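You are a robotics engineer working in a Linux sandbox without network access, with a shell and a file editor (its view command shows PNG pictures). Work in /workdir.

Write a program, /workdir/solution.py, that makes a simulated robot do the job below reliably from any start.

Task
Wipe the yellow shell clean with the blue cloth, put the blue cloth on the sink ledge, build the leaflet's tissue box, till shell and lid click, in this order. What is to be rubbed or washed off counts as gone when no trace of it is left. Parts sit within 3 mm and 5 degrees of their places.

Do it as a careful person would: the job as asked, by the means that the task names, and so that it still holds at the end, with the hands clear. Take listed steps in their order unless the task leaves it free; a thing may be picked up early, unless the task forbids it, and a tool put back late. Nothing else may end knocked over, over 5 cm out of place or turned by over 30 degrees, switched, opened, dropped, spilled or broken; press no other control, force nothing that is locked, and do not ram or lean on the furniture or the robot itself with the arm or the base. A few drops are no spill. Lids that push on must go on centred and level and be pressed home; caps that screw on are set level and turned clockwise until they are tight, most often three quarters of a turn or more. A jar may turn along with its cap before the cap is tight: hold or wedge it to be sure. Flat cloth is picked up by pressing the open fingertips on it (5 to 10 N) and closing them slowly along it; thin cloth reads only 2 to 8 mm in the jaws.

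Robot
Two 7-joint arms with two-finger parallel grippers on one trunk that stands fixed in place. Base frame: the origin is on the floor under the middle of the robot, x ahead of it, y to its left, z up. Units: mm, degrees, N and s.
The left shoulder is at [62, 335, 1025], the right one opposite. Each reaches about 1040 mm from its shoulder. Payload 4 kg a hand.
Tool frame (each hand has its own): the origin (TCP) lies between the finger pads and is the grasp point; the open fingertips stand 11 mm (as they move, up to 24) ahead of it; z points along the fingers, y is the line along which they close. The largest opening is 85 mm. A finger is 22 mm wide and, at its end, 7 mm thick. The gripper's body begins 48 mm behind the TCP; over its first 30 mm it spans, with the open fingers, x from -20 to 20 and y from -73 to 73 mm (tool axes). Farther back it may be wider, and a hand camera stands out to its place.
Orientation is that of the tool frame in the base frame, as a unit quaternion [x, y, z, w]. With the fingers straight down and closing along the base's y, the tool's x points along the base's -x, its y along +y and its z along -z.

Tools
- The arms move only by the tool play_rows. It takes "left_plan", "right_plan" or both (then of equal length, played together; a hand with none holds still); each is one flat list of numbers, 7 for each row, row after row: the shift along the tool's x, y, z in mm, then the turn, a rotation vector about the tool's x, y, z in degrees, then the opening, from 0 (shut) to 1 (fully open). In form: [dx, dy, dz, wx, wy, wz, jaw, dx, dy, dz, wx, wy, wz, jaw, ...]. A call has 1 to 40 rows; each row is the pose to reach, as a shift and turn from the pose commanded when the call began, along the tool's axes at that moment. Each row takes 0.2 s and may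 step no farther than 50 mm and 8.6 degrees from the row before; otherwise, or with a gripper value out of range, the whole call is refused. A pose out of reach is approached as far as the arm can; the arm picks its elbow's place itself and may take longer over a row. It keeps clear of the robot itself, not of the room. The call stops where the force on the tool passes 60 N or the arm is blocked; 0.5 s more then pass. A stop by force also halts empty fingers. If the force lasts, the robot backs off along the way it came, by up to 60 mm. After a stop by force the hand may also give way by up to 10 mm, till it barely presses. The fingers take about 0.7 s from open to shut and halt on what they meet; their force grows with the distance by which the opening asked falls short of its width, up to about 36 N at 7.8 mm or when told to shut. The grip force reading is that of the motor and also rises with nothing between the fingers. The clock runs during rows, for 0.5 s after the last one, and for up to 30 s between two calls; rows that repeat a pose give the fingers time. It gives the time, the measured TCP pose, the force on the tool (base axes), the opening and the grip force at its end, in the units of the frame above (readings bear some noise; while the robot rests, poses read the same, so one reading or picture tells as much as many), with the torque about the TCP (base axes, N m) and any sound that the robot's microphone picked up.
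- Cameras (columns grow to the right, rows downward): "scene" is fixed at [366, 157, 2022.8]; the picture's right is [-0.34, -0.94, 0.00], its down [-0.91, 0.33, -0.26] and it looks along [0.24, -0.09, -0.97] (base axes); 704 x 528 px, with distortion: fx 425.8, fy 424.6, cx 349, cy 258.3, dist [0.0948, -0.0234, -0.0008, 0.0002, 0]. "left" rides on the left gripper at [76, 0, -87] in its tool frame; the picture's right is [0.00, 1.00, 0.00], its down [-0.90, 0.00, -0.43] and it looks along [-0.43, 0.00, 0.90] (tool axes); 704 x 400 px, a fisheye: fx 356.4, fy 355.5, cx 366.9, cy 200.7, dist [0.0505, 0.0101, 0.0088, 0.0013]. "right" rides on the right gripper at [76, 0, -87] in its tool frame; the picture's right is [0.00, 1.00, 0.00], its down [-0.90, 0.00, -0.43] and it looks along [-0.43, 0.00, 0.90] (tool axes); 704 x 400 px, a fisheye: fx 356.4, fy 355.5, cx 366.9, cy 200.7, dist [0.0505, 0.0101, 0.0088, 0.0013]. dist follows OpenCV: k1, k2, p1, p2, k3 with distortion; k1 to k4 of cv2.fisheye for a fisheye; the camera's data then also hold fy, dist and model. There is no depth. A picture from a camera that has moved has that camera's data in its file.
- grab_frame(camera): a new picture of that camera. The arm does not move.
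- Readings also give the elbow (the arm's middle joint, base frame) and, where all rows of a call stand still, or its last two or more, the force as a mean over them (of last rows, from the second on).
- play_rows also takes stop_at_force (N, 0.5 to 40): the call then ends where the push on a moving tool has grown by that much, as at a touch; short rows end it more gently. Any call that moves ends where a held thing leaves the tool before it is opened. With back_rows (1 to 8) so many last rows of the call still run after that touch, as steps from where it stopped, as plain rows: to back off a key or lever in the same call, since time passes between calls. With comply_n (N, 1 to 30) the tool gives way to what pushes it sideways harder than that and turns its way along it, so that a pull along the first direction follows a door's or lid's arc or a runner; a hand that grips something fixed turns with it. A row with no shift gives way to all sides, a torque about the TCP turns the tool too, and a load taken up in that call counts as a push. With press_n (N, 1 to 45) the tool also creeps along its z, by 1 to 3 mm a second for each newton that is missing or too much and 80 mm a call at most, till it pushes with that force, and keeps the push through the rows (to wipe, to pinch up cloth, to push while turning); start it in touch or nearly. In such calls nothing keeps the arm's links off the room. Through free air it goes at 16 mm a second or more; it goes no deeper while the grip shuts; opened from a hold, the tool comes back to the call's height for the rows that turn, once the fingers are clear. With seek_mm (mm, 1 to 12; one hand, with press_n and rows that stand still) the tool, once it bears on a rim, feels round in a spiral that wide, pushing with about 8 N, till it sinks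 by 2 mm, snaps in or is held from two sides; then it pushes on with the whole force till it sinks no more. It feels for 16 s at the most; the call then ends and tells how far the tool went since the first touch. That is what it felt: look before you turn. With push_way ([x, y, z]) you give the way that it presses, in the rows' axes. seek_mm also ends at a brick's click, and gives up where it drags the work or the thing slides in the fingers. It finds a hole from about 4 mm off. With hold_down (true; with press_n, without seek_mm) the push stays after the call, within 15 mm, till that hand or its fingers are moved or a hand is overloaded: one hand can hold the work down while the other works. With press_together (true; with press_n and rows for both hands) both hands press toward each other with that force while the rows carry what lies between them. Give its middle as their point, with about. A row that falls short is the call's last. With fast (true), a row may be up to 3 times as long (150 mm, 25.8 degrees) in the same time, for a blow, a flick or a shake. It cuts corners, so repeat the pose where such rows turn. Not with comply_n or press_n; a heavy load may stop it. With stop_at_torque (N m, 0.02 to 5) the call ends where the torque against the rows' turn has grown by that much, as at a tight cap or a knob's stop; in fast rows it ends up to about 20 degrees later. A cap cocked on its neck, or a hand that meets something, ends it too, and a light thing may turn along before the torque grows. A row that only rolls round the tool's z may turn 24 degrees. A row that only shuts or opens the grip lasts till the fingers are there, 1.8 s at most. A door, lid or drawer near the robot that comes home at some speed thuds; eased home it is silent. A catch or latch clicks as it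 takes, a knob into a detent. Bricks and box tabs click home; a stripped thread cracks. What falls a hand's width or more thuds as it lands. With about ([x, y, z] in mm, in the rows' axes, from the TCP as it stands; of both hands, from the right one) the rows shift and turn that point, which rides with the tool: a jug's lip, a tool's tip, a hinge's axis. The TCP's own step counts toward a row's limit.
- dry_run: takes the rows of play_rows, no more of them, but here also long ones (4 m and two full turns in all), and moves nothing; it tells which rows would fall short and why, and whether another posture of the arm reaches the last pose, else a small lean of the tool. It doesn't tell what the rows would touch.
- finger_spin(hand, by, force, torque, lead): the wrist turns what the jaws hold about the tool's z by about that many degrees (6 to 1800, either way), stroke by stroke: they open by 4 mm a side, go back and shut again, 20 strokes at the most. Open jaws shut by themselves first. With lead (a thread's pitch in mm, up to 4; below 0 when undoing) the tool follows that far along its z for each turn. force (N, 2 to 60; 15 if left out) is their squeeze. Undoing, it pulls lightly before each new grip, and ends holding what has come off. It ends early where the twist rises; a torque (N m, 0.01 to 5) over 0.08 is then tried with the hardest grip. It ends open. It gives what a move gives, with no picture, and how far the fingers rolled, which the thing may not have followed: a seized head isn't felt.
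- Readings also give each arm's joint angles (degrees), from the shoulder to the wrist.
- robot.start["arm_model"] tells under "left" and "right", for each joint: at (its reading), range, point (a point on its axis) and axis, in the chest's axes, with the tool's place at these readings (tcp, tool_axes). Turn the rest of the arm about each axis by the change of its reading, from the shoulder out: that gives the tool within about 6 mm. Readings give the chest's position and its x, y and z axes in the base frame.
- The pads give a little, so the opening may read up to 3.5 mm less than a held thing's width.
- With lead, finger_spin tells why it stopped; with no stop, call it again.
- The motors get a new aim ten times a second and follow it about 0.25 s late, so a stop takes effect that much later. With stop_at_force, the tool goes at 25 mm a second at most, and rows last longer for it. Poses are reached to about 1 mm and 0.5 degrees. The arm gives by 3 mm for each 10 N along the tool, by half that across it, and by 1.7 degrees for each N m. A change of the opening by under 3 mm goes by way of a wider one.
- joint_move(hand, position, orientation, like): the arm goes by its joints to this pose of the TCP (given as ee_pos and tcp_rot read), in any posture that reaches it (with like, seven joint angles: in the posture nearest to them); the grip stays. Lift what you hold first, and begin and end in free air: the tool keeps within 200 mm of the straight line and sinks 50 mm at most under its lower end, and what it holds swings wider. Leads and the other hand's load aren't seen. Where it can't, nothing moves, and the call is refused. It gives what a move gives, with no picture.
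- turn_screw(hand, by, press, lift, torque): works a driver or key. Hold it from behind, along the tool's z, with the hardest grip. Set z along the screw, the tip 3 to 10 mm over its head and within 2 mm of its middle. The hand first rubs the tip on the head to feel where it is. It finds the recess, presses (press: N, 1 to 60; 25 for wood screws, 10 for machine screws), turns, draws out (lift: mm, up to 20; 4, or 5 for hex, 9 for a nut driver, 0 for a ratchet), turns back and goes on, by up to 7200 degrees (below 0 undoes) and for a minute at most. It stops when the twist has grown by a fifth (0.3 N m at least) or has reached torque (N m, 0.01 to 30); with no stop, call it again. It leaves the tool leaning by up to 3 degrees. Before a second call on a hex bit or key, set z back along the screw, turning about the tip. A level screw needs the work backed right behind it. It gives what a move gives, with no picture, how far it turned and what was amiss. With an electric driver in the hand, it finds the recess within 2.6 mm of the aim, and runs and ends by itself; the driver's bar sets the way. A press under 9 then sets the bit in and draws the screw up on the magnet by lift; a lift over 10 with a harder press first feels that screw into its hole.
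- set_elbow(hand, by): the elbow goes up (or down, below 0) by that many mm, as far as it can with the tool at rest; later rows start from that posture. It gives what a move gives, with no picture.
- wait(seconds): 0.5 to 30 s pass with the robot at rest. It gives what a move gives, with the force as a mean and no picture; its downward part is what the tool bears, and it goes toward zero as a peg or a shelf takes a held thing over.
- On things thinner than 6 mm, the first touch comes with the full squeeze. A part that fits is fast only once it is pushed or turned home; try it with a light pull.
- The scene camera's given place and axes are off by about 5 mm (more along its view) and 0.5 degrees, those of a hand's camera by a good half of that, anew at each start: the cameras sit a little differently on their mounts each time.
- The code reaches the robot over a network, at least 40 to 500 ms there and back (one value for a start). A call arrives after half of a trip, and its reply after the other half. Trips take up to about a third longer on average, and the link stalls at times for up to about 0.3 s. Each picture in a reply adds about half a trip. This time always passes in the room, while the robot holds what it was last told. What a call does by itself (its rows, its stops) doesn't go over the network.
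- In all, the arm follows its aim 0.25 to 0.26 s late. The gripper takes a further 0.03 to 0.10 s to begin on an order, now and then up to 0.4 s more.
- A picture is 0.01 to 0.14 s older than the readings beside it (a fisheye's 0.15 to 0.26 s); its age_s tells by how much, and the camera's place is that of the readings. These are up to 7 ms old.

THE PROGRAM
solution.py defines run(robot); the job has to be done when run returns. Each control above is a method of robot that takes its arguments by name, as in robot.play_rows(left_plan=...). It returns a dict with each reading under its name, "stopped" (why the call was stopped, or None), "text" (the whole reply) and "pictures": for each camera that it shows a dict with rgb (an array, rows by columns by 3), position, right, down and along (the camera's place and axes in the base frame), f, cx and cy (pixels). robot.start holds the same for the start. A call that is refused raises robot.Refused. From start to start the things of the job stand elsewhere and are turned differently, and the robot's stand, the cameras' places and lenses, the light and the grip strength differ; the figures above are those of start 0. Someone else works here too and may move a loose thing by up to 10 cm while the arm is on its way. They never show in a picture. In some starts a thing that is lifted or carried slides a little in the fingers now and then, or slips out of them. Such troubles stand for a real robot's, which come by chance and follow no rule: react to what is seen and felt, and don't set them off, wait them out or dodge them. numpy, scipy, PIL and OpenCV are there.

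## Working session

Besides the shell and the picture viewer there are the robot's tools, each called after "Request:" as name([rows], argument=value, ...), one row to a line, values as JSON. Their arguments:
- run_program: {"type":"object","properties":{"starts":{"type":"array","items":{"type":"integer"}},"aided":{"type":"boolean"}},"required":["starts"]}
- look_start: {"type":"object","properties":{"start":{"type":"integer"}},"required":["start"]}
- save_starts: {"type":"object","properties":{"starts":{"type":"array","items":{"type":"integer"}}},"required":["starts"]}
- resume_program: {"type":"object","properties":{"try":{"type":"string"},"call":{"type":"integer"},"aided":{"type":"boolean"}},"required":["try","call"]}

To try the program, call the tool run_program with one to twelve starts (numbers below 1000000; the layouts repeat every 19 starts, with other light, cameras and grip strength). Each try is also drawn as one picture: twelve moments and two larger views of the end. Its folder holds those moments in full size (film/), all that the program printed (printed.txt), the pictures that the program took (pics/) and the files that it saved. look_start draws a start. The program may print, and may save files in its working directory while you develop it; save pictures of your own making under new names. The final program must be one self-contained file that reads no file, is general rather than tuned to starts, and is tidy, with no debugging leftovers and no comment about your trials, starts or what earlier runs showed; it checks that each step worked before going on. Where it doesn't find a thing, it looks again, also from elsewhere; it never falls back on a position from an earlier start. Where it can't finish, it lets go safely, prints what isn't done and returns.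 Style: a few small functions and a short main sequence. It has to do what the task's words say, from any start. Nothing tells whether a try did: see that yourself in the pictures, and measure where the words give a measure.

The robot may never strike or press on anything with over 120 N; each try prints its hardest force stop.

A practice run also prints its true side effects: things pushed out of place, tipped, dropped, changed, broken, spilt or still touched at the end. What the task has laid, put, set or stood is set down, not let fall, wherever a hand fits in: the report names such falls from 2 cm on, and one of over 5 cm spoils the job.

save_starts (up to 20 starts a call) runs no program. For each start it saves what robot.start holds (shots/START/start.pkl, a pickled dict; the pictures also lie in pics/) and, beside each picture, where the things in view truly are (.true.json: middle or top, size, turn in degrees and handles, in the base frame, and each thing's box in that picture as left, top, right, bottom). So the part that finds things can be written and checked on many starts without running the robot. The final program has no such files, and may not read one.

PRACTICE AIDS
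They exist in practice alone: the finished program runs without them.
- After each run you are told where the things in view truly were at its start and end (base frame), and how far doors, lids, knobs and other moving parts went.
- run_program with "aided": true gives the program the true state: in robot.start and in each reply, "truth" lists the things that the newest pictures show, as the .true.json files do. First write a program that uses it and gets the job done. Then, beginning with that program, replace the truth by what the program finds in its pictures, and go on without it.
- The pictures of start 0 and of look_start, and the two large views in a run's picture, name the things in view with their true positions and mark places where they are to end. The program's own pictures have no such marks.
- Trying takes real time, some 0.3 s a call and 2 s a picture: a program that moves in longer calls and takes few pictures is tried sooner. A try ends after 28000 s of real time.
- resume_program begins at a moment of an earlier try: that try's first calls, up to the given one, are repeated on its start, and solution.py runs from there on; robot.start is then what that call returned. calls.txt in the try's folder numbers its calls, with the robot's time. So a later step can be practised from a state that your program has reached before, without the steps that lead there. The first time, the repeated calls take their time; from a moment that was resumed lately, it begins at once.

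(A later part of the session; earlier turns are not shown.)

```bash
cd /workdir/dev; ls -la; cat m1.py
```

```text
total 144
drwxr-xr-x 2 agent agent  4096 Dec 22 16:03 .
drwxr-xr-x 8 agent agent  4096 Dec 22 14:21 ..
-rw-r--r-- 1 agent agent  2002 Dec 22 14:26 cam.py
-rw-r--r-- 1 agent agent  2005 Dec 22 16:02 col.py
-rw-r--r-- 1 agent agent  1014 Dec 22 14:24 crops.py
-rw-r--r-- 1 agent agent  1631 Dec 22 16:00 data.py
-rw-r--r-- 1 agent agent  1109 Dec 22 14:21 e1.py
-rw-r--r-- 1 agent agent  2216 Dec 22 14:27 e2.py
-rw-r--r-- 1 agent agent  1430 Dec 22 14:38 e3.py
-rw-r--r-- 1 agent agent  1625 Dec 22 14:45 e4.py
-rw-r--r-- 1 agent agent  2027 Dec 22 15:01 e5.py
-rw-r--r-- 1 agent agent  2734 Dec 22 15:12 e6.py
-rw-r--r-- 1 agent agent  1288 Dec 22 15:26 e7.py
-rw-r--r-- 1 agent agent  2758 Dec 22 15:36 e8.py
-rw-r--r-- 1 agent agent  2502 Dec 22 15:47 e9.py
-rw-r--r-- 1 agent agent  3405 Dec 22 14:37 fit0.py
-rw-r--r-- 1 agent agent  2184 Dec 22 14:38 fit1.py
-rw-r--r-- 1 agent agent  1428 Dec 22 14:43 fit2.py
-rw-r--r-- 1 agent agent  1548 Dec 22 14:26 kin.py
-rw-r--r-- 1 agent agent  3048 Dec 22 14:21 lib0.py
-rw-r--r-- 1 agent agent   769 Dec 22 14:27 lib1.py
-rw-r--r-- 1 agent agent  3406 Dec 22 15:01 m0.py
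-rw-r--r-- 1 agent agent  4733 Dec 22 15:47 m1.py
-rw-r--r-- 1 agent agent  1222 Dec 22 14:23 mont.py
-rw-r--r-- 1 agent agent  1813 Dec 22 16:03 mounts.pkl
-rw-r--r-- 1 agent agent  1220 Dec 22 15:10 ov.py
-rw-r--r-- 1 agent agent  1124 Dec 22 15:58 pm.py
-rw-r--r-- 1 agent agent   512 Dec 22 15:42 slips.py
-rw-r--r-- 1 agent agent   497 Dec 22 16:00 t1.py
-rw-r--r-- 1 agent agent  1554 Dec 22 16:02 t2.py
-rw-r--r-- 1 agent agent   202 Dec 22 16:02 t3.py
-rw-r--r-- 1 agent agent  1976 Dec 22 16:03 t4.py
-rw-r--r-- 1 agent agent 10110 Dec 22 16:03 vis.py
import pickle, time
import cv2
import numpy as np
from numpy.linalg import inv, norm
from scipy.spatial.transform import Rotation
np.set_printoptions(suppress=True,linewidth=200)
COUNTER = 850.0
DOWN = np.diag([1.0, -1.0, -1.0, 1.0])
WRIST, REACH = 309.5, 722.0
def shift(x=0.0, y=0.0, z=0.0):
    T = np.eye(4); T[:3, 3] = x, y, z
    return T
def turn(x=0.0, y=0.0, z=0.0):
    T = np.eye(4); T[:3, :3] = cv2.Rodrigues(np.radians([x, y, z]))[0]
    return T
def rotvec(T):
    return Rotation.from_matrix(T[:3, :3]).as_rotvec(degrees=True)
def at(x,y,z,yaw=0): return shift(x,y,z)@turn(z=yaw)
def wrap(a): return (a+180)%360-180
def yaw_of(T): return np.degrees(np.arctan2(T[1,0]-T[0,1],T[0,0]+T[1,1]))
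class Arm:
    def __init__(s,robot,side):
        s.robot=robot; s.side=side; s.read=robot.start; s.jaw=min(1,s.read[side+'_grip_width']/85); s.sign=1 if side=='left' else -1
        s.shoulder=np.array([60,330*s.sign,1025.])
        if s.read[side+'_finger_force']>10: s.jaw=0
    def get(s,k): return np.array(s.read[s.side+'_'+k],float)
    @property
    def pose(s):
        T=shift(*s.get('ee_pos')); T[:3,:3]=Rotation.from_quat(s.get('tcp_rot')).as_matrix(); return T
    def wrist(s,T): return T[:3,3]-WRIST*T[:3,2]-s.shoulder
    def heading(s,T):
        w=s.wrist(T); return np.degrees(np.arctan2(w[1],w[0]))
    def twist(s,T): return wrap(yaw_of(T@DOWN)-s.heading(T))
    def leaned(s,T,pivot=None):
        pivot=T[:3,3] if pivot is None else np.array(pivot)
        for _ in range(120):
            if norm(s.wrist(T))<=REACH: break
            T=shift(*pivot)@turn(*(turn(z=s.heading(T))[:3,1]*-.5))@shift(*-pivot)@T
        return T
    def play(s,rows,**o):
        s.read=s.robot.play_rows(**{s.side+'_plan':[float(v) for r in rows for v in r]},**o)
        for l in s.read['text'].split('\n'):
            if (':' not in l[:45] and 'allow a turn' not in l) or 'sound' in l or 'heard' in l or 'stopped' in l: print('      >',l[:150])
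        return s.read['stopped']
    def follow(s,goals,step=30,swing=8,still=0,**o):
        A=s.pose; path=[]
        for B in goals:
            w=rotvec(inv(A)@B); d=B[:3,3]-A[:3,3]
            n=int(max(norm(d)/step,norm(w)/swing))+1
            path+=[shift(*(d*i/n))@A@turn(*(w*i/n)) for i in range(1,n+1)]; A=B
        path+=[A]*still; ref=s.pose
        for i in range(0,len(path),40):
            part=path[i:i+40]
            if s.play([[*(inv(ref)@T)[:3,3],*rotvec(inv(ref)@T),s.jaw] for T in part],**o): return s.read['stopped']
            ref=part[-1]
    def travel(s,goal,height=1000,still=0):
        def numbers(T):
            yaw=s.heading(T)+s.twist(T)
            return np.r_[T[:3,3],rotvec(T@DOWN@turn(z=-yaw))[:2],yaw]
        a,b=numbers(s.pose),numbers(goal); up=lambda v: np.r_[v[:2],max(v[2],height),v[3:]]
        path=[]
        for u,v in ((a,up(a)),(up(a),up(b)),(up(b),b)):
            n=int(np.ceil(max(norm((v-u)[:3])/29,norm((v-u)[3:])/7.5)))
            path+=[s.leaned(shift(*p[:3])@turn(*p[3:5])@turn(z=p[5])@DOWN) for p in np.linspace(u,v,n+1)[1:]]
        s.follow(path,still=still)
        e=norm(s.pose[:3,3]-goal[:3,3])
        if e>4: s.show('SHORT %.0f'%e)
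    def move(s,T,**o): return s.follow([T],**o)
    def by(s,x=0,y=0,z=0,**o): return s.follow([shift(x,y,z)@s.pose],**o)
    def wait(s,t=.6): s.read=s.robot.wait(seconds=t)
    def grip(s,w,n=1,**o):
        s.jaw=w/85; s.play([[0,0,0,0,0,0,s.jaw]]*n,**o); return float(s.get('grip_width'))
    def swing(s,T):
        like=[-s.sign*s.heading(T),25,0,75,0,80,-s.sign*s.twist(T)]
        s.read=s.robot.joint_move(hand=s.side,position=T[:3,3].tolist(),orientation=Rotation.from_matrix(T[:3,:3]).as_quat().tolist(),like=like)
    def view_pose(s,point,yaw,distance,pitch=0):
        T=at(*point,yaw)@DOWN@turn(y=pitch)@shift(-76+.43*distance,0,87-.9*distance)
        return s.leaned(T,point)
    def settle(s,T,tol=.5,n=6):
        for i in range(n):
            d=T[:3,3]-s.pose[:3,3]; w=rotvec(T@inv(s.pose))
            if norm(d[:2])+abs(w[2])*1.5<tol and abs(d[2])<1.5 and np.abs(w).max()<.5: break
            P=s.pose; G=turn(*(w*.7))@P; G[:3,3]=P[:3,3]+.7*d; s.move(G,still=3)
        return i
    def show(s,tag):
        print(tag,'t',s.read['time_s'],s.get('ee_pos'),rotvec(s.pose@DOWN).round(1),'F',s.get('wrist_force'),'w',s.get('grip_width'),'J',s.get('joint angles').round(),'tw',round(s.twist(s.pose)))
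    def snap(s,name,cam=None):
        s.wait(.8); cam=cam or s.side
        r=s.robot.grab_frame(camera=cam); pic=r['pictures'][cam]; s.truth={x['name']:x for x in r.get('truth',[])}
        pickle.dump({'pic':dict(pic),'truth':r.get('truth'),'cam':cam,'read':{k:v for k,v in s.read.items() if k not in('pictures','truth')}},open(name+'.pkl','wb'))
```

```bash
cd /workdir/dev; cat vis.py; cat data.py
```

```text
import cv2
import numpy as np
from numpy.linalg import inv, norm
from scipy.ndimage import map_coordinates
from scipy.optimize import least_squares
from m1 import *

def apply(T, points):
    return points @ np.swapaxes(T[..., :3, :3], -1, -2) + T[..., None, :3, 3]
def nudge(p):
    return shift(*p[:3]) @ turn(*p[3:])
def tip(opening):
    return np.interp(opening, [17, 35, 51, 68, 85], [24.3, 23.1, 20.6, 16.8, 11])

INSIDE, OUTSIDE, ABOVE = -1, 1, 0
def outline(corners, seen_from=ABOVE, closed=True, spacing=4.0):
    """Points along a polyline: rows of place, direction, and the side from which it shows."""
    corners = np.array(corners, float)
    if closed: corners = np.vstack([corners, corners[0]])
    along = np.r_[0, np.cumsum(norm(np.diff(corners, axis=0), axis=1))]
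    where = lambda s: np.stack([np.interp(s, along, c) for c in corners.T], 1)
    n = int(along[-1] / spacing)
    s = (np.arange(n) + 0.5) * along[-1] / n
    direction = where(s + 0.3) - where(s - 0.3)
    direction /= norm(direction, axis=1, keepdims=True)
    return np.stack([where(s), direction, seen_from * np.cross(direction, [0, 0, 1])], 1)
def oblong(length, width, radius, z, seen_from=ABOVE, x=0):
    a = np.radians(np.arange(0, 360, 90)[:, None] + np.linspace(0, 90, 9))
    xs = np.array([[1], [-1], [-1], [1]]) * (length / 2 - radius) + radius * np.cos(a)
    ys = np.array([[1], [1], [-1], [-1]]) * (width / 2 - radius) + radius * np.sin(a)
    return outline(np.c_[x + xs.ravel(), ys.ravel(), np.full(36, z)], seen_from)
def oval(length, width, z):
    a = np.radians(np.arange(0, 360, 6))
    return outline(np.c_[length / 2 * np.cos(a), width / 2 * np.sin(a), np.full(60, z)])

class Part:
    def __init__(self, name, size, colour, patch, *edges):
        self.name, self.size, self.colour = name, np.array(size, float), np.array(colour)
        self.patch = patch[::max(len(patch) // 12, 1), 0]
        self.edges = np.concatenate(edges)

    def likeness(self, colour):
        return np.exp(-((colour - self.colour) ** 2).sum(-1) / (0.04 + 0.45 * norm(self.colour)) ** 2)

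BASE = Part('base', (209, 81, 18), (-0.62, -0.33), oblong(185, 55, 5, 12),
            oblong(208.5, 80.6, 12.8, 17.5, INSIDE))
PACK = Part('pack', (136, 57, 52), (-0.19, 0.03), oblong(115, 40, 5, 52),
            oblong(135, 56, 4, 50.5, INSIDE), oblong(133, 54.5, 3, 51, OUTSIDE), oval(87, 22, 52))
FRAME = Part('frame', (132, 56, 17), (0.03, -0.04), oblong(122, 42, 1, 3),
             oblong(132, 56, 0.1, 3, INSIDE), oblong(132, 56, 0.1, 0, OUTSIDE),
             outline([(-45, 14, 2), (45, 14, 2)], closed=False), outline([(-45, -14, 2), (45, -14, 2)], closed=False))
SHELL = Part('shell', (200, 72, 78), (0.13, -0.38), oblong(197.4, 69.4, 6, 78),
             oblong(200, 72, 8, 78), oblong(194.8, 66.8, 5.4, 78), oblong(200, 72, 8, 0, OUTSIDE))
DIVIDER = Part('divider', (3, 65, 70), (-0.27, -0.33), outline([(0, -22, 30), (0, 22, 30), (0, 12, 62), (0, -12, 62)]),
               outline([(0, y, z) for y, z in ((32.5, 20), (32.5, 51), (19.5, 51), (19.5, 70), (-19.5, 70), (-19.5, 51), (-32.5, 51), (-32.5, 20))], closed=False))
POT = Part('pot', (34, 34, 94), (0.65, -0.15), oblong(24, 24, 12, 94),
           oblong(33, 33, 16.5, 93, INSIDE), oblong(34, 34, 17, 76, OUTSIDE), oblong(32, 32, 16, 0, OUTSIDE))
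LID = Part('lid', (150, 72, 14), (0.05, -0.115), oblong(120, 48, 5, 14),
           oblong(150, 72, 6, 12, INSIDE), oblong(150, 72, 6, 7, OUTSIDE), oblong(84, 23, 11.5, 13))

def chroma(rgb):
    log = np.log(rgb.astype(np.float32) + 25)
    return log[..., ::2] - log[..., 1:2]

class View:
    def __init__(self, picture, tool, opening, mount, white):
        self.rgb = cv2.GaussianBlur(picture['rgb'].astype(np.float32), (0, 0), 0.7)
        self.given = shift(*picture['position'])
        u, _, v = np.linalg.svd(np.array([picture[k] for k in ('right', 'down', 'along')]).T)
        self.given[:3, :3] = u @ v
        self.camera = self.given @ nudge(mount)
        self.focus = picture['f'] + 0j, picture['fy'] * 1j, picture['cx'] + picture['cy'] * 1j
        self.lens = np.r_[picture['dist'][::-1], 1].tolist()
        self.white, self.colour = white, chroma(self.rgb) - white
        self.tones = np.dstack([self.colour, 0.6 * np.log(self.rgb.mean(2) + 30)])
        self.clear = np.zeros(self.rgb.shape[:2], np.uint8)
        self.clear[3:-3, 3:-3] = 1
        for side in (-1, 1):
            finger = [(x, side * y, z) for x in (-12, 12) for y, z in ((opening / 2 - 1, tip(opening) + 1), (opening / 2 + 9, tip(opening) + 1), (opening / 2 - 1, -45), (opening / 4 + 55, -45))]
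            hull = self.project(apply(tool, np.array(finger)))
            cv2.fillConvexPoly(self.clear, cv2.convexHull(np.int32(np.c_[hull.real, hull.imag])), 0)

    def project(self, points):
        x, y, z = np.moveaxis(apply(inv(self.camera), points).astype(np.float32), -1, 0)
        r = np.hypot(x, y) + 1e-6
        angle = np.minimum(np.arctan2(r, z), 1.5)
        scale = angle / r * np.polyval(self.lens, angle ** 2)
        return scale * x * self.focus[0] + scale * y * self.focus[1] + self.focus[2]

    def at(self, image, pixels):
        rows = np.clip(pixels.imag + 0.5, 0, image.shape[0] - 1).astype(int)
        return image[rows, np.clip(pixels.real + 0.5, 0, image.shape[1] - 1).astype(int)]

    def trace(self, edges, T):
        points = apply(T, edges[:, 0])
        pixels = self.project(points)
        way = self.project(apply(T, edges[:, 0] + edges[:, 1])) - pixels
        eye = apply(inv(T), self.camera[None, :3, 3])
        shown = (((eye - edges[:, 0]) * edges[:, 2]).sum(-1) >= 0) & (self.at(self.clear, pixels) > 0)
        return pixels, 1j * way / (abs(way) + 1e-9), shown

    def grain(self, blur):
        slope = cv2.Sobel(self.tones, -1, 1, 0, scale=1/8) + 1j * cv2.Sobel(self.tones, -1, 0, 1, scale=1/8)
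        square = (slope ** 2).sum(-1)
        square = square / (abs(square) + 0.02 ** 2)
        soft = cv2.GaussianBlur(np.dstack([square.real, square.imag, abs(square)]), (0, 0), blur)
        return (soft[..., 0] + 1j * soft[..., 1]) / (soft[..., 2] + 0.5 / blur)

    def match(self, part, T, reach):
        pixels, normal, shown = self.trace(part.edges, T)
        steps = np.arange(-2 * reach - 2, 2 * reach + 2.1, 0.25)
        line = pixels[:, None] + normal[:, None] * steps
        profile = sum(cv2.remap(self.rgb, np.float32(p.real), np.float32(p.imag), cv2.INTER_CUBIC)
                      for p in (line - 1j * normal[:, None], line, line + 1j * normal[:, None])) / 3
        change = profile[:, 11:-5] - profile[:, 5:-11]
        slope = norm(change - 0.6 * change.mean(2, keepdims=True), axis=2) / self.rgb.mean()
        likeness = part.likeness(chroma(profile) - self.white)
        peak = (slope > np.roll(slope, 1, 1)) & (slope >= np.roll(slope, -1, 1))
        peak[:, [0, -1]] = False
        steps = steps[8:-8]
        merit = peak * slope / (slope + 0.08) * (0.15 + abs(likeness[:, 16:] - likeness[:, :-16])) * np.exp(-0.5 * (steps / reach) ** 2)
        best = np.clip(merit.argmax(1), 1, len(steps) - 2)
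        before, top, after = (slope[np.arange(len(best)), best + i] for i in (-1, 0, 1))
        offset = steps[best] + 0.125 * np.clip((after - before) / np.maximum(2 * top - before - after, 1e-9), -1, 1)
        return pixels + normal * offset, normal, shown * merit.any(1) * np.clip(top / 0.03 - 0.5, 0, 1), shown

def rate(part, views, poses, blur):
    edges = part.edges[::max(len(part.edges) // 48, 1)]
    edge, colour, edge_count, colour_count = np.zeros((4, len(poses)))
    for view in views:
        grain, likeness = view.grain(blur), cv2.dilate(part.likeness(view.colour), np.ones((blur + 1, blur + 1)))
        seen = np.flatnonzero(view.at(view.clear, view.project(poses[:, :3, 3])))
        for i in np.array_split(seen, len(seen) // 2000 + 1):
            pixels, normal, shown = view.trace(edges, poses[i])
            edge[i] += (shown * (view.at(grain, pixels) / (normal ** 2 + 1e-9)).real).sum(1)
            edge_count[i] += shown.sum(1)
            pixels = view.project(apply(poses[i], part.patch))
            colour[i] += (view.at(view.clear * likeness, pixels)).sum(1)
            colour_count[i] += view.at(view.clear, pixels).sum(1)
    return edge / (edge_count + 8) * np.sqrt(colour / (colour_count + 2))

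FLAT = np.array([50, 50, 0.01, 0.01, 0.01, 30])
FREE = np.array([50, 50, 5, 3, 3, 30])
def fit(part, views, guess, freedom, reaches=(6, 4, 2.5, 1.5, 1)):
    p = np.zeros(6)
    for reach in reaches:
        found = [view.match(part, guess @ nudge(p), reach) for view in views]
        def errors(p):
            points = apply(guess @ nudge(p), part.edges[:, 0])
            return np.concatenate([((view.project(points) - pixels) * normal.conj()).real * weight
                                   for view, (pixels, normal, weight, _) in zip(views, found)])
        for _ in range(3):
            e = errors(p); J = np.stack([(errors(p + d) - e) / .05 for d in np.eye(6) * .05], 1)
            w = 1 / (1 + (e / (reach / 2.5)) ** 2)
            p -= np.linalg.solve(J.T * w @ J + np.diag(freedom ** -2.0), J.T * w @ e + p / freedom ** 2)
    weight, shown = np.concatenate([f[2] for f in found]), np.concatenate([f[3] for f in found])
    return guess @ nudge(p), (weight * (abs(errors(p)) < 1.0 * weight)).sum() / (shown.sum() + 5)

def search(part, views, low, high, heights, step=10):
    xs, ys = (np.arange(a, b + 1, step) for a, b in zip(low, high))
    grid = np.stack(np.meshgrid(xs, ys, heights, [0] if part is POT else np.arange(0, 180, 9)), -1).reshape(-1, 4).astype(float)
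    def poses(g):
        T = np.tile(np.eye(4), (len(g), 1, 1)); T[:, :3, 3] = g[:, :3]
        T[:, :3, :3] = Rotation.from_euler('z', g[:, 3:], degrees=True).as_matrix(); return T
    rng = np.random.default_rng(0)
    for blur, keep, jitter in ((5, 200, 4), (3, 60, 2), (2, 6, 0)):
        grid = grid[np.argsort(-rate(part, views, poses(grid), blur))[:keep]]
        if jitter: grid = np.repeat(grid, 30, 0) + rng.normal(size=(30 * len(grid), 4)) * [jitter, jitter, 0, jitter * .8]
    return poses(grid)
import pickle,os
import vis
from vis import *
S=[0,1,3,6,8,9,12,13,15,16]
NAMES={'green box base':BASE,'slim tissue pack':PACK,'steel press frame':FRAME,'yellow shell':SHELL,'green divider':DIVIDER,'toothpick pot':POT,'quilted lid':LID}
def raw(s,n,run='010'): return pickle.load(open(f'/workdir/runs/{run}_start{s}/{n}.pkl','rb'))
MOUNT=pickle.load(open('/workdir/dev/mounts.pkl','rb')) if os.path.exists('/workdir/dev/mounts.pkl') else {}
def view(s,n,run='010',cal=True):
    d=raw(s,n,run); c=d['cam']; r=d['read']
    T=shift(*r[c+'_ee_pos']); T[:3,:3]=Rotation.from_quat(r[c+'_tcp_rot']).as_matrix()
    white=np.median(chroma(raw(s,'sv_'+c,run)['pic']['rgb'][:230]),(0,1))
    v=View(d['pic'],T,r[c+'_grip_width'],MOUNT.get((s,c),np.zeros(6)) if cal else np.zeros(6),white); v.tool=T
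    v.truth={NAMES[x['name']]:at(*x['centre'][:2],x['centre'][2]-NAMES[x['name']].size[2]/2 if x['tilt']>1 else x['foot_top_z'][0],x['yaw']) for x in d['truth'] if x['name'] in NAMES}
    return v
def diff(T,G,sym=180):
    D=inv(G)@T; return np.r_[D[:3,3],np.degrees(np.arcsin(D[:2,2])),(yaw_of(D)+sym/2)%sym-sym/2]
def draw(v,part,T,scale=2,crop=True,gain=1.3):
    im=cv2.resize(np.clip(v.rgb*gain*(.6+.4*v.clear[...,None]),0,255).astype(np.uint8),None,fx=scale,fy=scale,interpolation=cv2.INTER_CUBIC)
    px,n,sh=v.trace(part.edges,T)
    for p in px[sh]: cv2.circle(im,(int(((p.real+.5)*scale-.5)*16),int(((p.imag+.5)*scale-.5)*16)),12,(255,0,255),-1,cv2.LINE_AA,4)
    if crop and sh.any():
        p=px[sh]*scale; im=im[max(int(p.imag.min())-20,0):int(p.imag.max())+20,max(int(p.real.min())-20,0):int(p.real.max())+20]
    return im
```

```bash
cd /workdir/dev; cat e9.py; echo ------; cat t2.py; echo ------; cat t4.py; echo -----; cat pm.py; echo -----; cat fit0.py; echo ----; cat e5.py; echo; cat e6.py
```

```text
def run(robot):
    L,R=Arm(robot,'left'),Arm(robot,'right')
    T={x['name']:x for x in robot.start['truth']}
    def pose(n):
        c=T[n]; return at(c['centre'][0],c['centre'][1],c['foot_top_z'][0],c['yaw'])
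    park=lambda A: at(380,400*A.sign,1100)@DOWN
    def snap(A,n): A.snap(n); T.update(A.truth); A.show(n)
    L.swing(park(L)); R.swing(park(R))
    for A,y in ((L,280),(R,-200)):
        A.travel(A.view_pose((590,y,850),0,430,25)); snap(A,'sv_'+A.side)
        c=np.array(T['green box base']['centre']); h=A.heading(at(*c)@DOWN); side=turn(z=h)[:3,1]
        for i,(yaw,d,p,o) in enumerate(((0,330,25,0),(100,220,0,0),(0,200,0,90),(0,200,0,-90),(-100,220,0,0))):
            A.travel(A.view_pose(c+side*o,h+yaw,d,p),1010); snap(A,'cal_%s%d'%(A.side,i))
        A.travel(park(A))
    grips={'quilted lid':(22,0,85),'steel press frame':(18,0,70),'green divider':(70,90,20),'slim tissue pack':(40,0,85),'yellow shell':(55,0,85),'toothpick pot':(85,0,60),'green box base':(None,0,85)}
    last=L
    for n in ['slim tissue pack','steel press frame','green divider','quilted lid','toothpick pot','green box base','yellow shell']:
        gz,gy,op=grips[n]; tag=n.split()[-1]; P=pose(n); top=T[n]['foot_top_z'][1]
        A=min((L,R),key=lambda A:norm(A.wrist(P@DOWN)))
        if A is not last: last.travel(park(last)); last=A
        Q=min((P@turn(z=gy+f) for f in (0,180)),key=lambda Q:abs(A.twist(Q@DOWN))); Q[2,3]=top
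        if n=='green divider':
            A.travel(A.leaned(Q@shift(25,50,70)@DOWN,Q[:3,3]),1010); snap(A,tag+'_side')
            Q2=min((P@turn(z=f) for f in (0,180)),key=lambda Q:abs(A.twist(Q@DOWN))); Q2[2,3]=top
            A.travel(A.leaned(Q2@shift(10,0,70)@DOWN,Q[:3,3]),990); snap(A,tag+'_face')
        A.travel(A.leaned(Q@shift(25,0,90)@DOWN,Q[:3,3]),1010); snap(A,tag+'_close')
        A.travel(A.leaned(Q@shift(0,0,32)@DOWN,Q[:3,3]),900); snap(A,tag+'_low')
        P2=pose(n)
        if gz is None or norm(P2[:3,3]-P[:3,3])>3 or T[n]['tilt']>2: continue
        Q[2,3]=P[2,3]; G=A.leaned(Q@shift(z=gz)@DOWN); A.grip(op)
        if A.move(G,step=6,stop_at_force=6): A.grip(85); continue
        A.grip(0); A.travel(A.leaned(shift(z=100)@G),900); snap(A,tag+'_held')
        if A.get('grip_width')>1: A.travel(shift(z=22)@G,900); A.move(shift(z=-3)@G,step=4,stop_at_force=4)
        A.grip(op); A.travel(A.leaned(shift(z=80)@G),900); A.grip(85)
    last.travel(park(last))
    c=T['blue cloth']['centre']; R.travel(R.view_pose(c,0,280,15)); snap(R,'cloth')
------
from data import *
def calib(part,views,guess,extra=False,reaches=(12,8,5,3,2,1.5,1,1)):
    p=np.zeros(12+2*extra); freedom=np.r_[FLAT,5,5,10,1,1,1,[.02,3][:2*extra]]
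    f0=views[0].focus
    def setup(p):
        for v in views:
            v.camera=v.given@nudge(p[6:12])
            if extra: v.focus=(f0[0]*(1+p[12]),f0[1]*(1+p[12]),f0[2])
        return (shift(z=p[13]) if extra else np.eye(4))@guess@nudge(p[:6])
    for reach in reaches:
        T=setup(p); found=[v.match(part,T,reach) for v in views]
        def errors(p):
            pts=apply(setup(p),part.edges[:,0])
            return np.concatenate([((v.project(pts)-px)*n.conj()).real*w for v,(px,n,w,_) in zip(views,found)])
        for _ in range(3):
            e=errors(p); h=np.minimum(freedom/10,.05); J=np.stack([(errors(p+d)-e)/d.sum() for d in np.diag(h)],1); w=1/(1+(e/(reach/2.5))**2)
            H=J.T*w@J+np.diag(freedom**-2.); p-=np.linalg.solve(H,J.T*w@e+p/freedom**2)
    e=errors(p).reshape(len(views),-1); ok=np.array([f[2] for f in found])>.5
    return p,[round(float(np.median(abs(a[o]))),2) if o.any() else None for a,o in zip(e,ok)],np.sqrt(np.diag(inv(H)))*.3
if __name__=='__main__':
  M={}
  for s in S:
    for c in ('left','right'):
        V=[view(s,f'cal_{c}{i}',cal=False) for i in range(5)]; G=V[0].truth[BASE]
        p,r,sd=calib(BASE,V,G); M[s,c]=p[6:]
        p2,r2,_=calib(BASE,V,G,True)
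        print(s,c[0],p[[0,1,5]].round(2),p[6:].round(2),r,'| f,z',p2[12:].round(3),p2[8].round(1))
  print(sd.round(2)); pickle.dump(M,open('mounts.pkl','wb'))
------
from data import *
def ba(part,model,d0,views,cams,guess,freedom,reaches=(10,6,4,2.5,1.5,1,1),mounts=None,dfree=None):
    n=len(d0); p=np.zeros(18+n); fr=np.r_[freedom,np.tile([5,5,10,1,1,1] if mounts is None else [.001]*6,2),np.full(n,2.) if dfree is None else dfree]
    def setup(p):
        for v,c in zip(views,cams):
            if mounts is None: v.camera=v.given@nudge(p[6+6*c:12+6*c])
        return guess@nudge(p[:6])
    for reach in reaches:
        T=setup(p); part.edges=model(d0+p[18:]); found=[v.match(part,T,reach) for v in views]; d1=p[18:].copy(); E=part.edges[:,0]
        D=[]
        for k in range(n):
            e=model(d0+d1+np.eye(n)[k]*.002)[:,0]; D.append((e-E)/.002 if len(e)==len(E) else (E-model(d0+d1-np.eye(n)[k]*.002)[:,0])/.002)
        D=np.array(D)
        def errors(p):
            pts=apply(setup(p),E+np.tensordot(p[18:]-d1,D,1))
            return np.concatenate([((v.project(pts)-px)*nn.conj()).real*w for v,(px,nn,w,_) in zip(views,found)])
        for _ in range(3):
            e=errors(p); J=np.stack([(errors(p+d)-e)/.05 for d in np.eye(len(p))*.05],1); w=1/(1+(e/(reach/2.5))**2)
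            H=J.T*w@J+np.diag(fr**-2.); p-=np.linalg.solve(H,J.T*w@e+p/fr**2)
    e=errors(p).reshape(len(views),-1); ok=np.array([f[2] for f in found])>.5
    return p,[round(float(np.median(abs(a[o]))),2) if o.any() else None for a,o in zip(e,ok)]
if __name__=='__main__':
  M={}
  for s in S:
    V=[view(s,f'cal_{c}{i}',cal=False) for c in ('left','right') for i in range(5)]; cams=[0]*5+[1]*5; G=V[0].truth[BASE]
    for n in ('base_close','base_low'): V.append(view(s,n,cal=False)); cams.append(int(raw(s,n)['cam']=='right'))
    d0=np.array([208.5,80.6,12.8,17.5])
    p,r=ba(BASE,lambda d:oblong(*d,INSIDE),d0,V,cams,G,FLAT); M[s,'left']=p[6:12]; M[s,'right']=p[12:18]
    print(s,p[[0,1,5]].round(2),p[6:12].round(2),p[12:18].round(2),(d0+p[18:]).round(2),np.round(np.array(r)*100).astype(int))
  pickle.dump(M,open('mounts.pkl','wb'))
-----
import sys,pickle,cv2,numpy as np,argparse
def tile(ims,cols,out='/workdir/v/a.png'):
    h=max(i.shape[0] for i in ims); w=max(i.shape[1] for i in ims); W=np.zeros((-(-len(ims)//cols)*h,cols*w,3),np.uint8)
    for j,im in enumerate(ims): W[j//cols*h:j//cols*h+im.shape[0],j%cols*w:j%cols*w+im.shape[1]]=im
    cv2.imwrite(out,W[...,::-1])
if __name__=='__main__':
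    a=argparse.ArgumentParser(); a.add_argument('files',nargs='+'); a.add_argument('-o',default='/workdir/v/a.png'); a.add_argument('-c',type=int,default=3); a.add_argument('-s',type=float,default=.7); a.add_argument('-g',type=float,default=1); a.add_argument('--crop',type=int,nargs=4); a=a.parse_args()
    ims=[]
    for f in a.files:
        im=pickle.load(open(f,'rb'))['pic']['rgb'] if f.endswith('pkl') else cv2.imread(f)[...,::-1]
        if a.crop: im=im[a.crop[1]:a.crop[3],a.crop[0]:a.crop[2]]
        im=np.clip(cv2.resize(im,None,fx=a.s,fy=a.s,interpolation=cv2.INTER_CUBIC if a.s>1 else cv2.INTER_AREA)*a.g,0,255).astype(np.uint8)
        cv2.putText(im,f.split('start')[-1][:-4],(4,14),0,.5,(255,255,0),1); ims.append(im)
    tile(ims,a.c,a.o)
-----
from cam import *
from scipy.optimize import least_squares
from scipy.ndimage import map_coordinates, gaussian_filter
def rz(a): return Rot.from_euler('z',a,degrees=True).as_matrix()
def rrect(L,W,r,z,n=(40,14,3),c=(0,0)):
    P=[];N=[]
    for k in range(4):
        a,b=(L/2,W/2) if k%2==0 else (W/2,L/2); m=n[1] if k%2==0 else n[0]
        R=rz(90*k)
        for t in np.linspace(-1,1,m): P.append(R@[a,t*(b-r),z]); N.append(R@[1,0,0])
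        for t in (np.arange(n[2])+.5)/max(n[2],1)*np.pi/2:
            P.append(R@[a-r+r*np.cos(t),b-r+r*np.sin(t),z]); N.append(R@[np.cos(t),np.sin(t),0])
    return np.array(P)+[c[0],c[1],0],np.array(N)
def corr(v,e):
    w=View.__new__(View); w.__dict__=dict(v.__dict__); w.p=v.p+v.R@e[:3]; w.R=v.R@Rot.from_rotvec(np.radians(e[3:])).as_matrix(); return w
def fingers(v):
    m=(v.rgb.max(2)<45); m[:235]=0
    m=cv2.morphologyEx(m.astype(np.uint8),cv2.MORPH_OPEN,np.ones((5,5)))
    m=np.zeros(m.shape,np.uint8)
    cv2.fillPoly(m,[np.array([[210,238],[262,238],[262,310],[225,400],[40,400],[85,320],[160,305]]),np.array([[470,238],[520,238],[570,305],[640,320],[690,400],[510,400],[470,310]])],1)
    return m
def edges(v,F,P,N,rng,mask):
    T=np.cross([0,0,1],N); u=v.px(P); t=v.px(P+T*.3)-u; t/=np.linalg.norm(t,axis=1)[:,None]
    n=np.c_[t[:,1],-t[:,0]]; n*=np.sign(((v.px(P+N*.3)-u)*n).sum(1))[:,None]
    s=np.arange(-rng-1,rng+1.01,.25); pts=u[:,None]+s[None,:,None]*n[:,None]
    prof=sum(map_coordinates(F,[pts[...,1]+k*t[:,None,1],pts[...,0]+k*t[:,None,0]],order=3,mode='nearest') for k in(-1,0,1))/3
    g=prof[:,:-4]-prof[:,4:]; s=s[2:-2]; i=np.clip(g.argmax(1),1,len(s)-2); r=np.arange(len(P))
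    a,b,c=g[r,i-1],g[r,i],g[r,i+1]; d=s[i]+.25*np.clip(.5*(a-c)/np.minimum(a-2*b+c,-1e-9),-1,1)
    q=u+d[:,None]*n; ok=(q[:,0]>3)&(q[:,0]<700)&(q[:,1]>3)&(q[:,1]<396)
    ok[ok]&=mask[q[ok,1].astype(int),q[ok,0].astype(int)]==0
    ok&=b>0.3*np.median(b[ok]) if ok.any() else ok
    return q,n,ok
if __name__=='__main__':
  D='/workdir/runs/003_start9/'
  for kind,names,x0 in (('base',['sv_l','bs0','bs1','bs2','bs3','bs4','bs5'],[511,101,-173,209,81,8,18]),('shell',['sv_r','sh0','sh1','sh2','sh3','sh4'],[493,-109,-75,200,72,6,78])):
    V=[load(D+n+'.pkl') for n in names]
    x=np.r_[x0,np.zeros(6)].astype(float)
    def feat(v):
        I=v.rgb.astype(float)
        return gaussian_filter(-I[...,0]+.3*I[...,1] if kind=='base' else -I[...,2]+.3*I[...,0],.5)
    F=[feat(v) for v in V]
    def model(x):
        P,N=rrect(x[3],x[4],x[5],x[6]); R=rz(x[2]); return P@R.T+[x[0],x[1],850],N@R.T
    for rng in (12,8,4,2,2):
        P,N=model(x); O=[]
        for v,f in zip(V,F):
            w=corr(v,x[7:]); q,n,ok=edges(w,f,P,N,rng,fingers(v)); ok&=((w.p-P)*N).sum(1)<0
            O.append((q,n,ok))
        def res(x,split=False):
            P,N=model(x); r=[((corr(v,x[7:]).px(P)-q)*n).sum(1)[ok] for v,(q,n,ok) in zip(V,O)]
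            return r if split else np.r_[np.concatenate(r),x[7:10]/10,x[10:]/1]
        x=least_squares(res,x,loss='cauchy',f_scale=max(.3,rng/6)).x
    print(kind,x.round(2)); print([(len(r),round(float(np.median(np.abs(r))),2)) for r in res(x,True)])
    np.save(D+kind+'.npy',x)
    for v,(q,n,ok),nm in zip(V,O,names):
        def r1(y):
            P,N=model(np.r_[y,x[3:]]); return ((corr(v,x[7:]).px(P)-q)*n).sum(1)[ok]
        print('  ',nm,(least_squares(r1,x[:3],loss='cauchy',f_scale=.3).x-x[:3]).round(2))
----
def run(robot):
    L,R=Arm(robot,'left'),Arm(robot,'right'); t0=time.time()
    T={x['name']:x for x in robot.start['truth']}
    c=T['yellow shell']; S=at(*c['centre'][:2],850,c['yaw']); C=T['blue cloth']['centre']
    air=c['centre'][1]<-50
    R.swing(at(C[0],C[1],1050)@DOWN)
    g=shift(0,34.7,58)@DOWN; G=S@g
    L.swing(shift(z=110)@G); L.grip(24); L.move(shift(z=50)@G,still=2); L.move(G,step=10); L.show('at'); L.grip(0); L.show('pinch')
    R.grip(51); R.move(at(C[0],C[1],895)@DOWN); R.by(z=-45,step=3,stop_at_force=3); R.show('touch')
    R.play([[0,0,0,0,0,0,j] for j in np.r_[.6,.6,np.linspace(.6,0,10),0,0]],press_n=8); R.jaw=0; R.show('cloth')
    R.by(z=190,step=30); print('wall',time.time()-t0)
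    if air:
        L.by(z=110,step=25); S=shift(520,0,1050)@turn(x=-55)@shift(0,36,-39); L.move(S@g); L.show('air'); L.snap('l0')
        def W(x,z,gap): return S@shift(x,-36-gap,z)@turn(x=90)@turn(z=90)@DOWN@shift(z=-24)
        R.move(shift(z=30)@W(0,38,130)); R.move(W(0,38,120))
    else:
        def W(x,z,gap,tilt=60): return S@shift(x,-36-gap,z)@turn(x=tilt)@turn(z=90)@DOWN@shift(z=-24)
        R.move(W(0,160,120)); R.move(W(0,45,110),step=25)
    R.snap('w0'); R.show('ready')
    R.move(W(0,38,35),step=15)
    R.move(W(0,38,-5),step=4,stop_at_force=5); R.wait(); R.show('touch'); R.snap('w1'); R.snap('w1s','scene')
    q=(inv(S)@R.pose@shift(z=24))[:3,3]; print(q,'wall',time.time()-t0); gap=-36-q[1]
    n=(R.pose[:3,:3].T@S[:3,1]).tolist()
    for k in range(2):
        q=(inv(S)@R.pose@shift(z=24))[:3,3]; gap=-36-q[1]
        R.follow([W(x,z,gap) for x,z in ((-50,38),(-50,26),(50,26),(50,46),(-50,46),(0,38))],step=15,press_n=6,push_way=n); R.show('wiped'); L.wait(); L.show('  L')
        print((inv(S)@R.pose@shift(z=24))[:3,3],'wall',time.time()-t0)
        R.move(W(0,38,110)); R.move(W(80,38,130)); R.snap('w%d'%(k+2)); print(R.truth.get('yellow shell'))
        if k==0: R.move(W(0,38,110)); R.move(W(0,38,35),step=15); R.move(W(0,38,-5),step=4,stop_at_force=5)
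    R.snap('l1','left')

def run(robot):
    L,R=Arm(robot,'left'),Arm(robot,'right')
    T={x['name']:x for x in robot.start['truth']}
    def look():
        for cam in ('scene',):
            T.update({x['name']:x for x in robot.grab_frame(camera=cam)['truth']})
    def pose(n):
        c=T[n]; return at(c['centre'][0],c['centre'][1],c['foot_top_z'][0],c['yaw'])
    def rel(A,n,tag):
        A.snap(tag); T.update(A.truth); c=T[n]; B=pose('green box base')
        print('   REL',n,(inv(B)@np.r_[c['centre'],1])[:3].round(1),c['yaw']-T['green box base']['yaw'],c['tilt'],c['foot_top_z'],'base',T['green box base']['centre'],T['green box base']['yaw'])
    def put(A,n,g,place,op,rel_op,lift,hover,press=0):
        P=pose(n); B=pose('green box base'); best=None
        for f in (0,180):
          for f2 in ((0,) if n=='yellow shell' else (0,180)):
            gg=g@turn(z=f); G=P@gg; H=B@place@turn(z=f2)@gg
            qs=[A.kin.ik(X[:3,3],X[:3,:3]) for X in (G,H,shift(z=hover)@H)]
            if all(o for q,o in qs):
                c=max(abs(q[6]) for q,o in qs)
                if best is None or c<best[0]: best=c,gg,G,H,f2
        c,gg,G,H,f2=best; print(n,'J7',c)
        U=G.copy(); U[2,3]=1030
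        A.swing(U); A.grip(op); A.move(shift(z=45)@G,still=2); A.snap(n[-4:]+'0'); A.move(G,step=10,still=2); A.settle(G); A.grip(0); A.show('grip')
        A.by(z=25,step=8); A.move(U); A.snap(n[-4:]+'1'); print('   held',A.truth.get(n))
        V=H.copy(); V[2,3]=max(1030,H[2,3]+hover)
        A.move(V); A.move(shift(z=hover)@H,still=2); A.settle(shift(z=hover)@H); rel(A,n,n[-4:]+'2')
        for k in range(12):
            z=A.pose[2,3]-H[2,3]; st=A.move(shift(z=max(z-max(4,hover/4),-6))@H,step=3,stop_at_force=6); A.wait(); A.show('  down %.1f'%(A.pose[2,3]-H[2,3]))
            if st or z<-4: break
        rel(A,n,n[-4:]+'3')
        if press:
            for f in (10,20,30,40):
                A.play([[0,0,0,0,0,0,0]]*6,press_n=f); A.show('  press %d %.1f'%(f,A.pose[2,3]-H[2,3]))
                if 'click' in A.read['text']: print(A.read['text'][-300:]); break
        A.grip(rel_op); A.by(z=60,step=15); rel(A,n,n[-4:]+'4'); V[2,3]=1040; A.move(V)
    R.swing(at(380,-380,1100)@DOWN)
    put(L,'slim tissue pack',shift(z=42)@DOWN,shift(-24,0,3),85,75,0,30)
    put(L,'steel press frame',shift(z=18.5)@DOWN,shift(-24,0,55),70,70,0,20)
    put(L,'yellow shell',shift(z=62)@DOWN,shift(0,0,3),85,85,0,80,1)
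    put(L,'green divider',shift(z=82)@turn(z=90)@DOWN,shift(51.5,0,5),20,14,0,85)
    L.swing(at(380,380,1100)@DOWN)
    put(R,'toothpick pot',shift(z=102)@DOWN,shift(75.5,0,3),55,50,0,88)
    R.swing(at(380,-380,1100)@DOWN)
    put(L,'quilted lid',shift(z=23)@DOWN,shift(-25,0,74),85,85,0,25,1)
    L.by(z=30); L.snap('end')
```

View /workdir/start0/pics/000_scene.png

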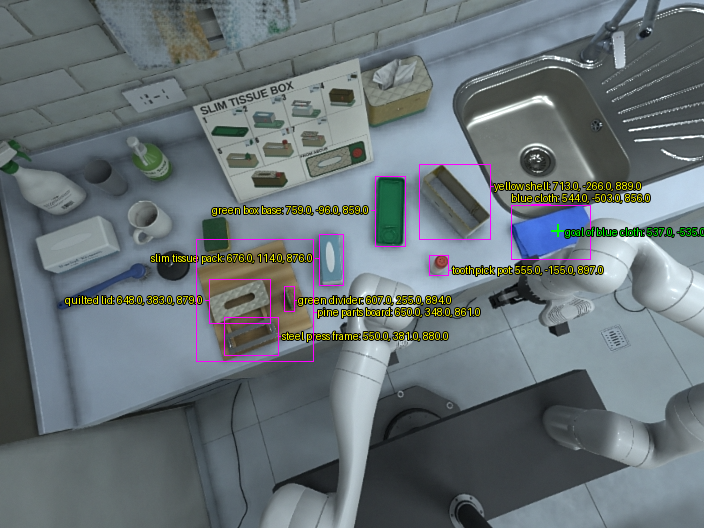

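```bash
cd /workdir/dev; ls ../runs ../runs/007_start9 ../runs/002* ../v | head -150; R=../runs/010_start0; python pm.py $R/shell_close.pkl $R/shell_low.pkl $R/shell_held.pkl $R/base_close.pkl $R/lid_close.pkl $R/lid_held.pkl -c 2 -s 1 -g 1.3
```

```text
../runs:
002_start0
003_start9
004_start11
004_start15
004_start9
005_start9
006_start10
006_start9
007_start9
008_start9
009_start0
009_start10
009_start11
009_start2
009_start3
009_start5
009_start7
009_start8
010_start0
010_start1
010_start12
010_start13
010_start15
010_start16
010_start3
010_start6
010_start8
010_start9

../runs/002_start0:
base_b.pkl
base_b.png
base_top.pkl
base_top.png
board.pkl
board.png
calls.txt
cloth.pkl
cloth.png
div.pkl
div.png
div2.pkl
div2.png
film
film.png
frame.pkl
frame.png
frame2.pkl
frame2.png
leaf.pkl
leaf.png
lid.pkl
lid.png
pics
printed.txt
shell_a.pkl
shell_a.png
shell_b.pkl
shell_b.png
shell_c.pkl
shell_c.png
shell_top.pkl
shell_top.png
shell_top2.pkl
shell_top2.png
solution.py

../runs/007_start9:
 lid0.pkl
 lid0.png
 lid1.pkl
 lid1.png
 lid2.pkl
 lid2.png
 lid3.pkl
 lid3.png
 lid4.pkl
 lid4.png
 pot0.pkl
 pot0.png
 pot1.pkl
 pot1.png
 pot2.pkl
 pot2.png
 pot3.pkl
 pot3.png
 pot4.pkl
 pot4.png
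calls.txt
end.pkl
end.png
film
film.png
hell0.pkl
hell0.png
hell1.pkl
hell1.png
hell2.pkl
hell2.png
hell3.pkl
hell3.png
hell4.pkl
hell4.png
ider0.pkl
ider0.png
ider1.pkl
ider1.png
ider2.pkl
ider2.png
ider3.pkl
ider3.png
ider4.pkl
ider4.png
pack0.pkl
pack0.png
pack1.pkl
pack1.png
pack2.pkl
pack2.png
pack3.pkl
pack3.png
pack4.pkl
pack4.png
pics
printed.txt
rame0.pkl
rame0.png
rame1.pkl
rame1.png
rame2.pkl
rame2.png
rame3.pkl
rame3.png
rame4.pkl
rame4.png
solution.py

../v:
a.png
b.png
base.png
c.png
leaf0.png
m0.png
m12.png
m16.png
m4.png
m8.png
shell.png
```

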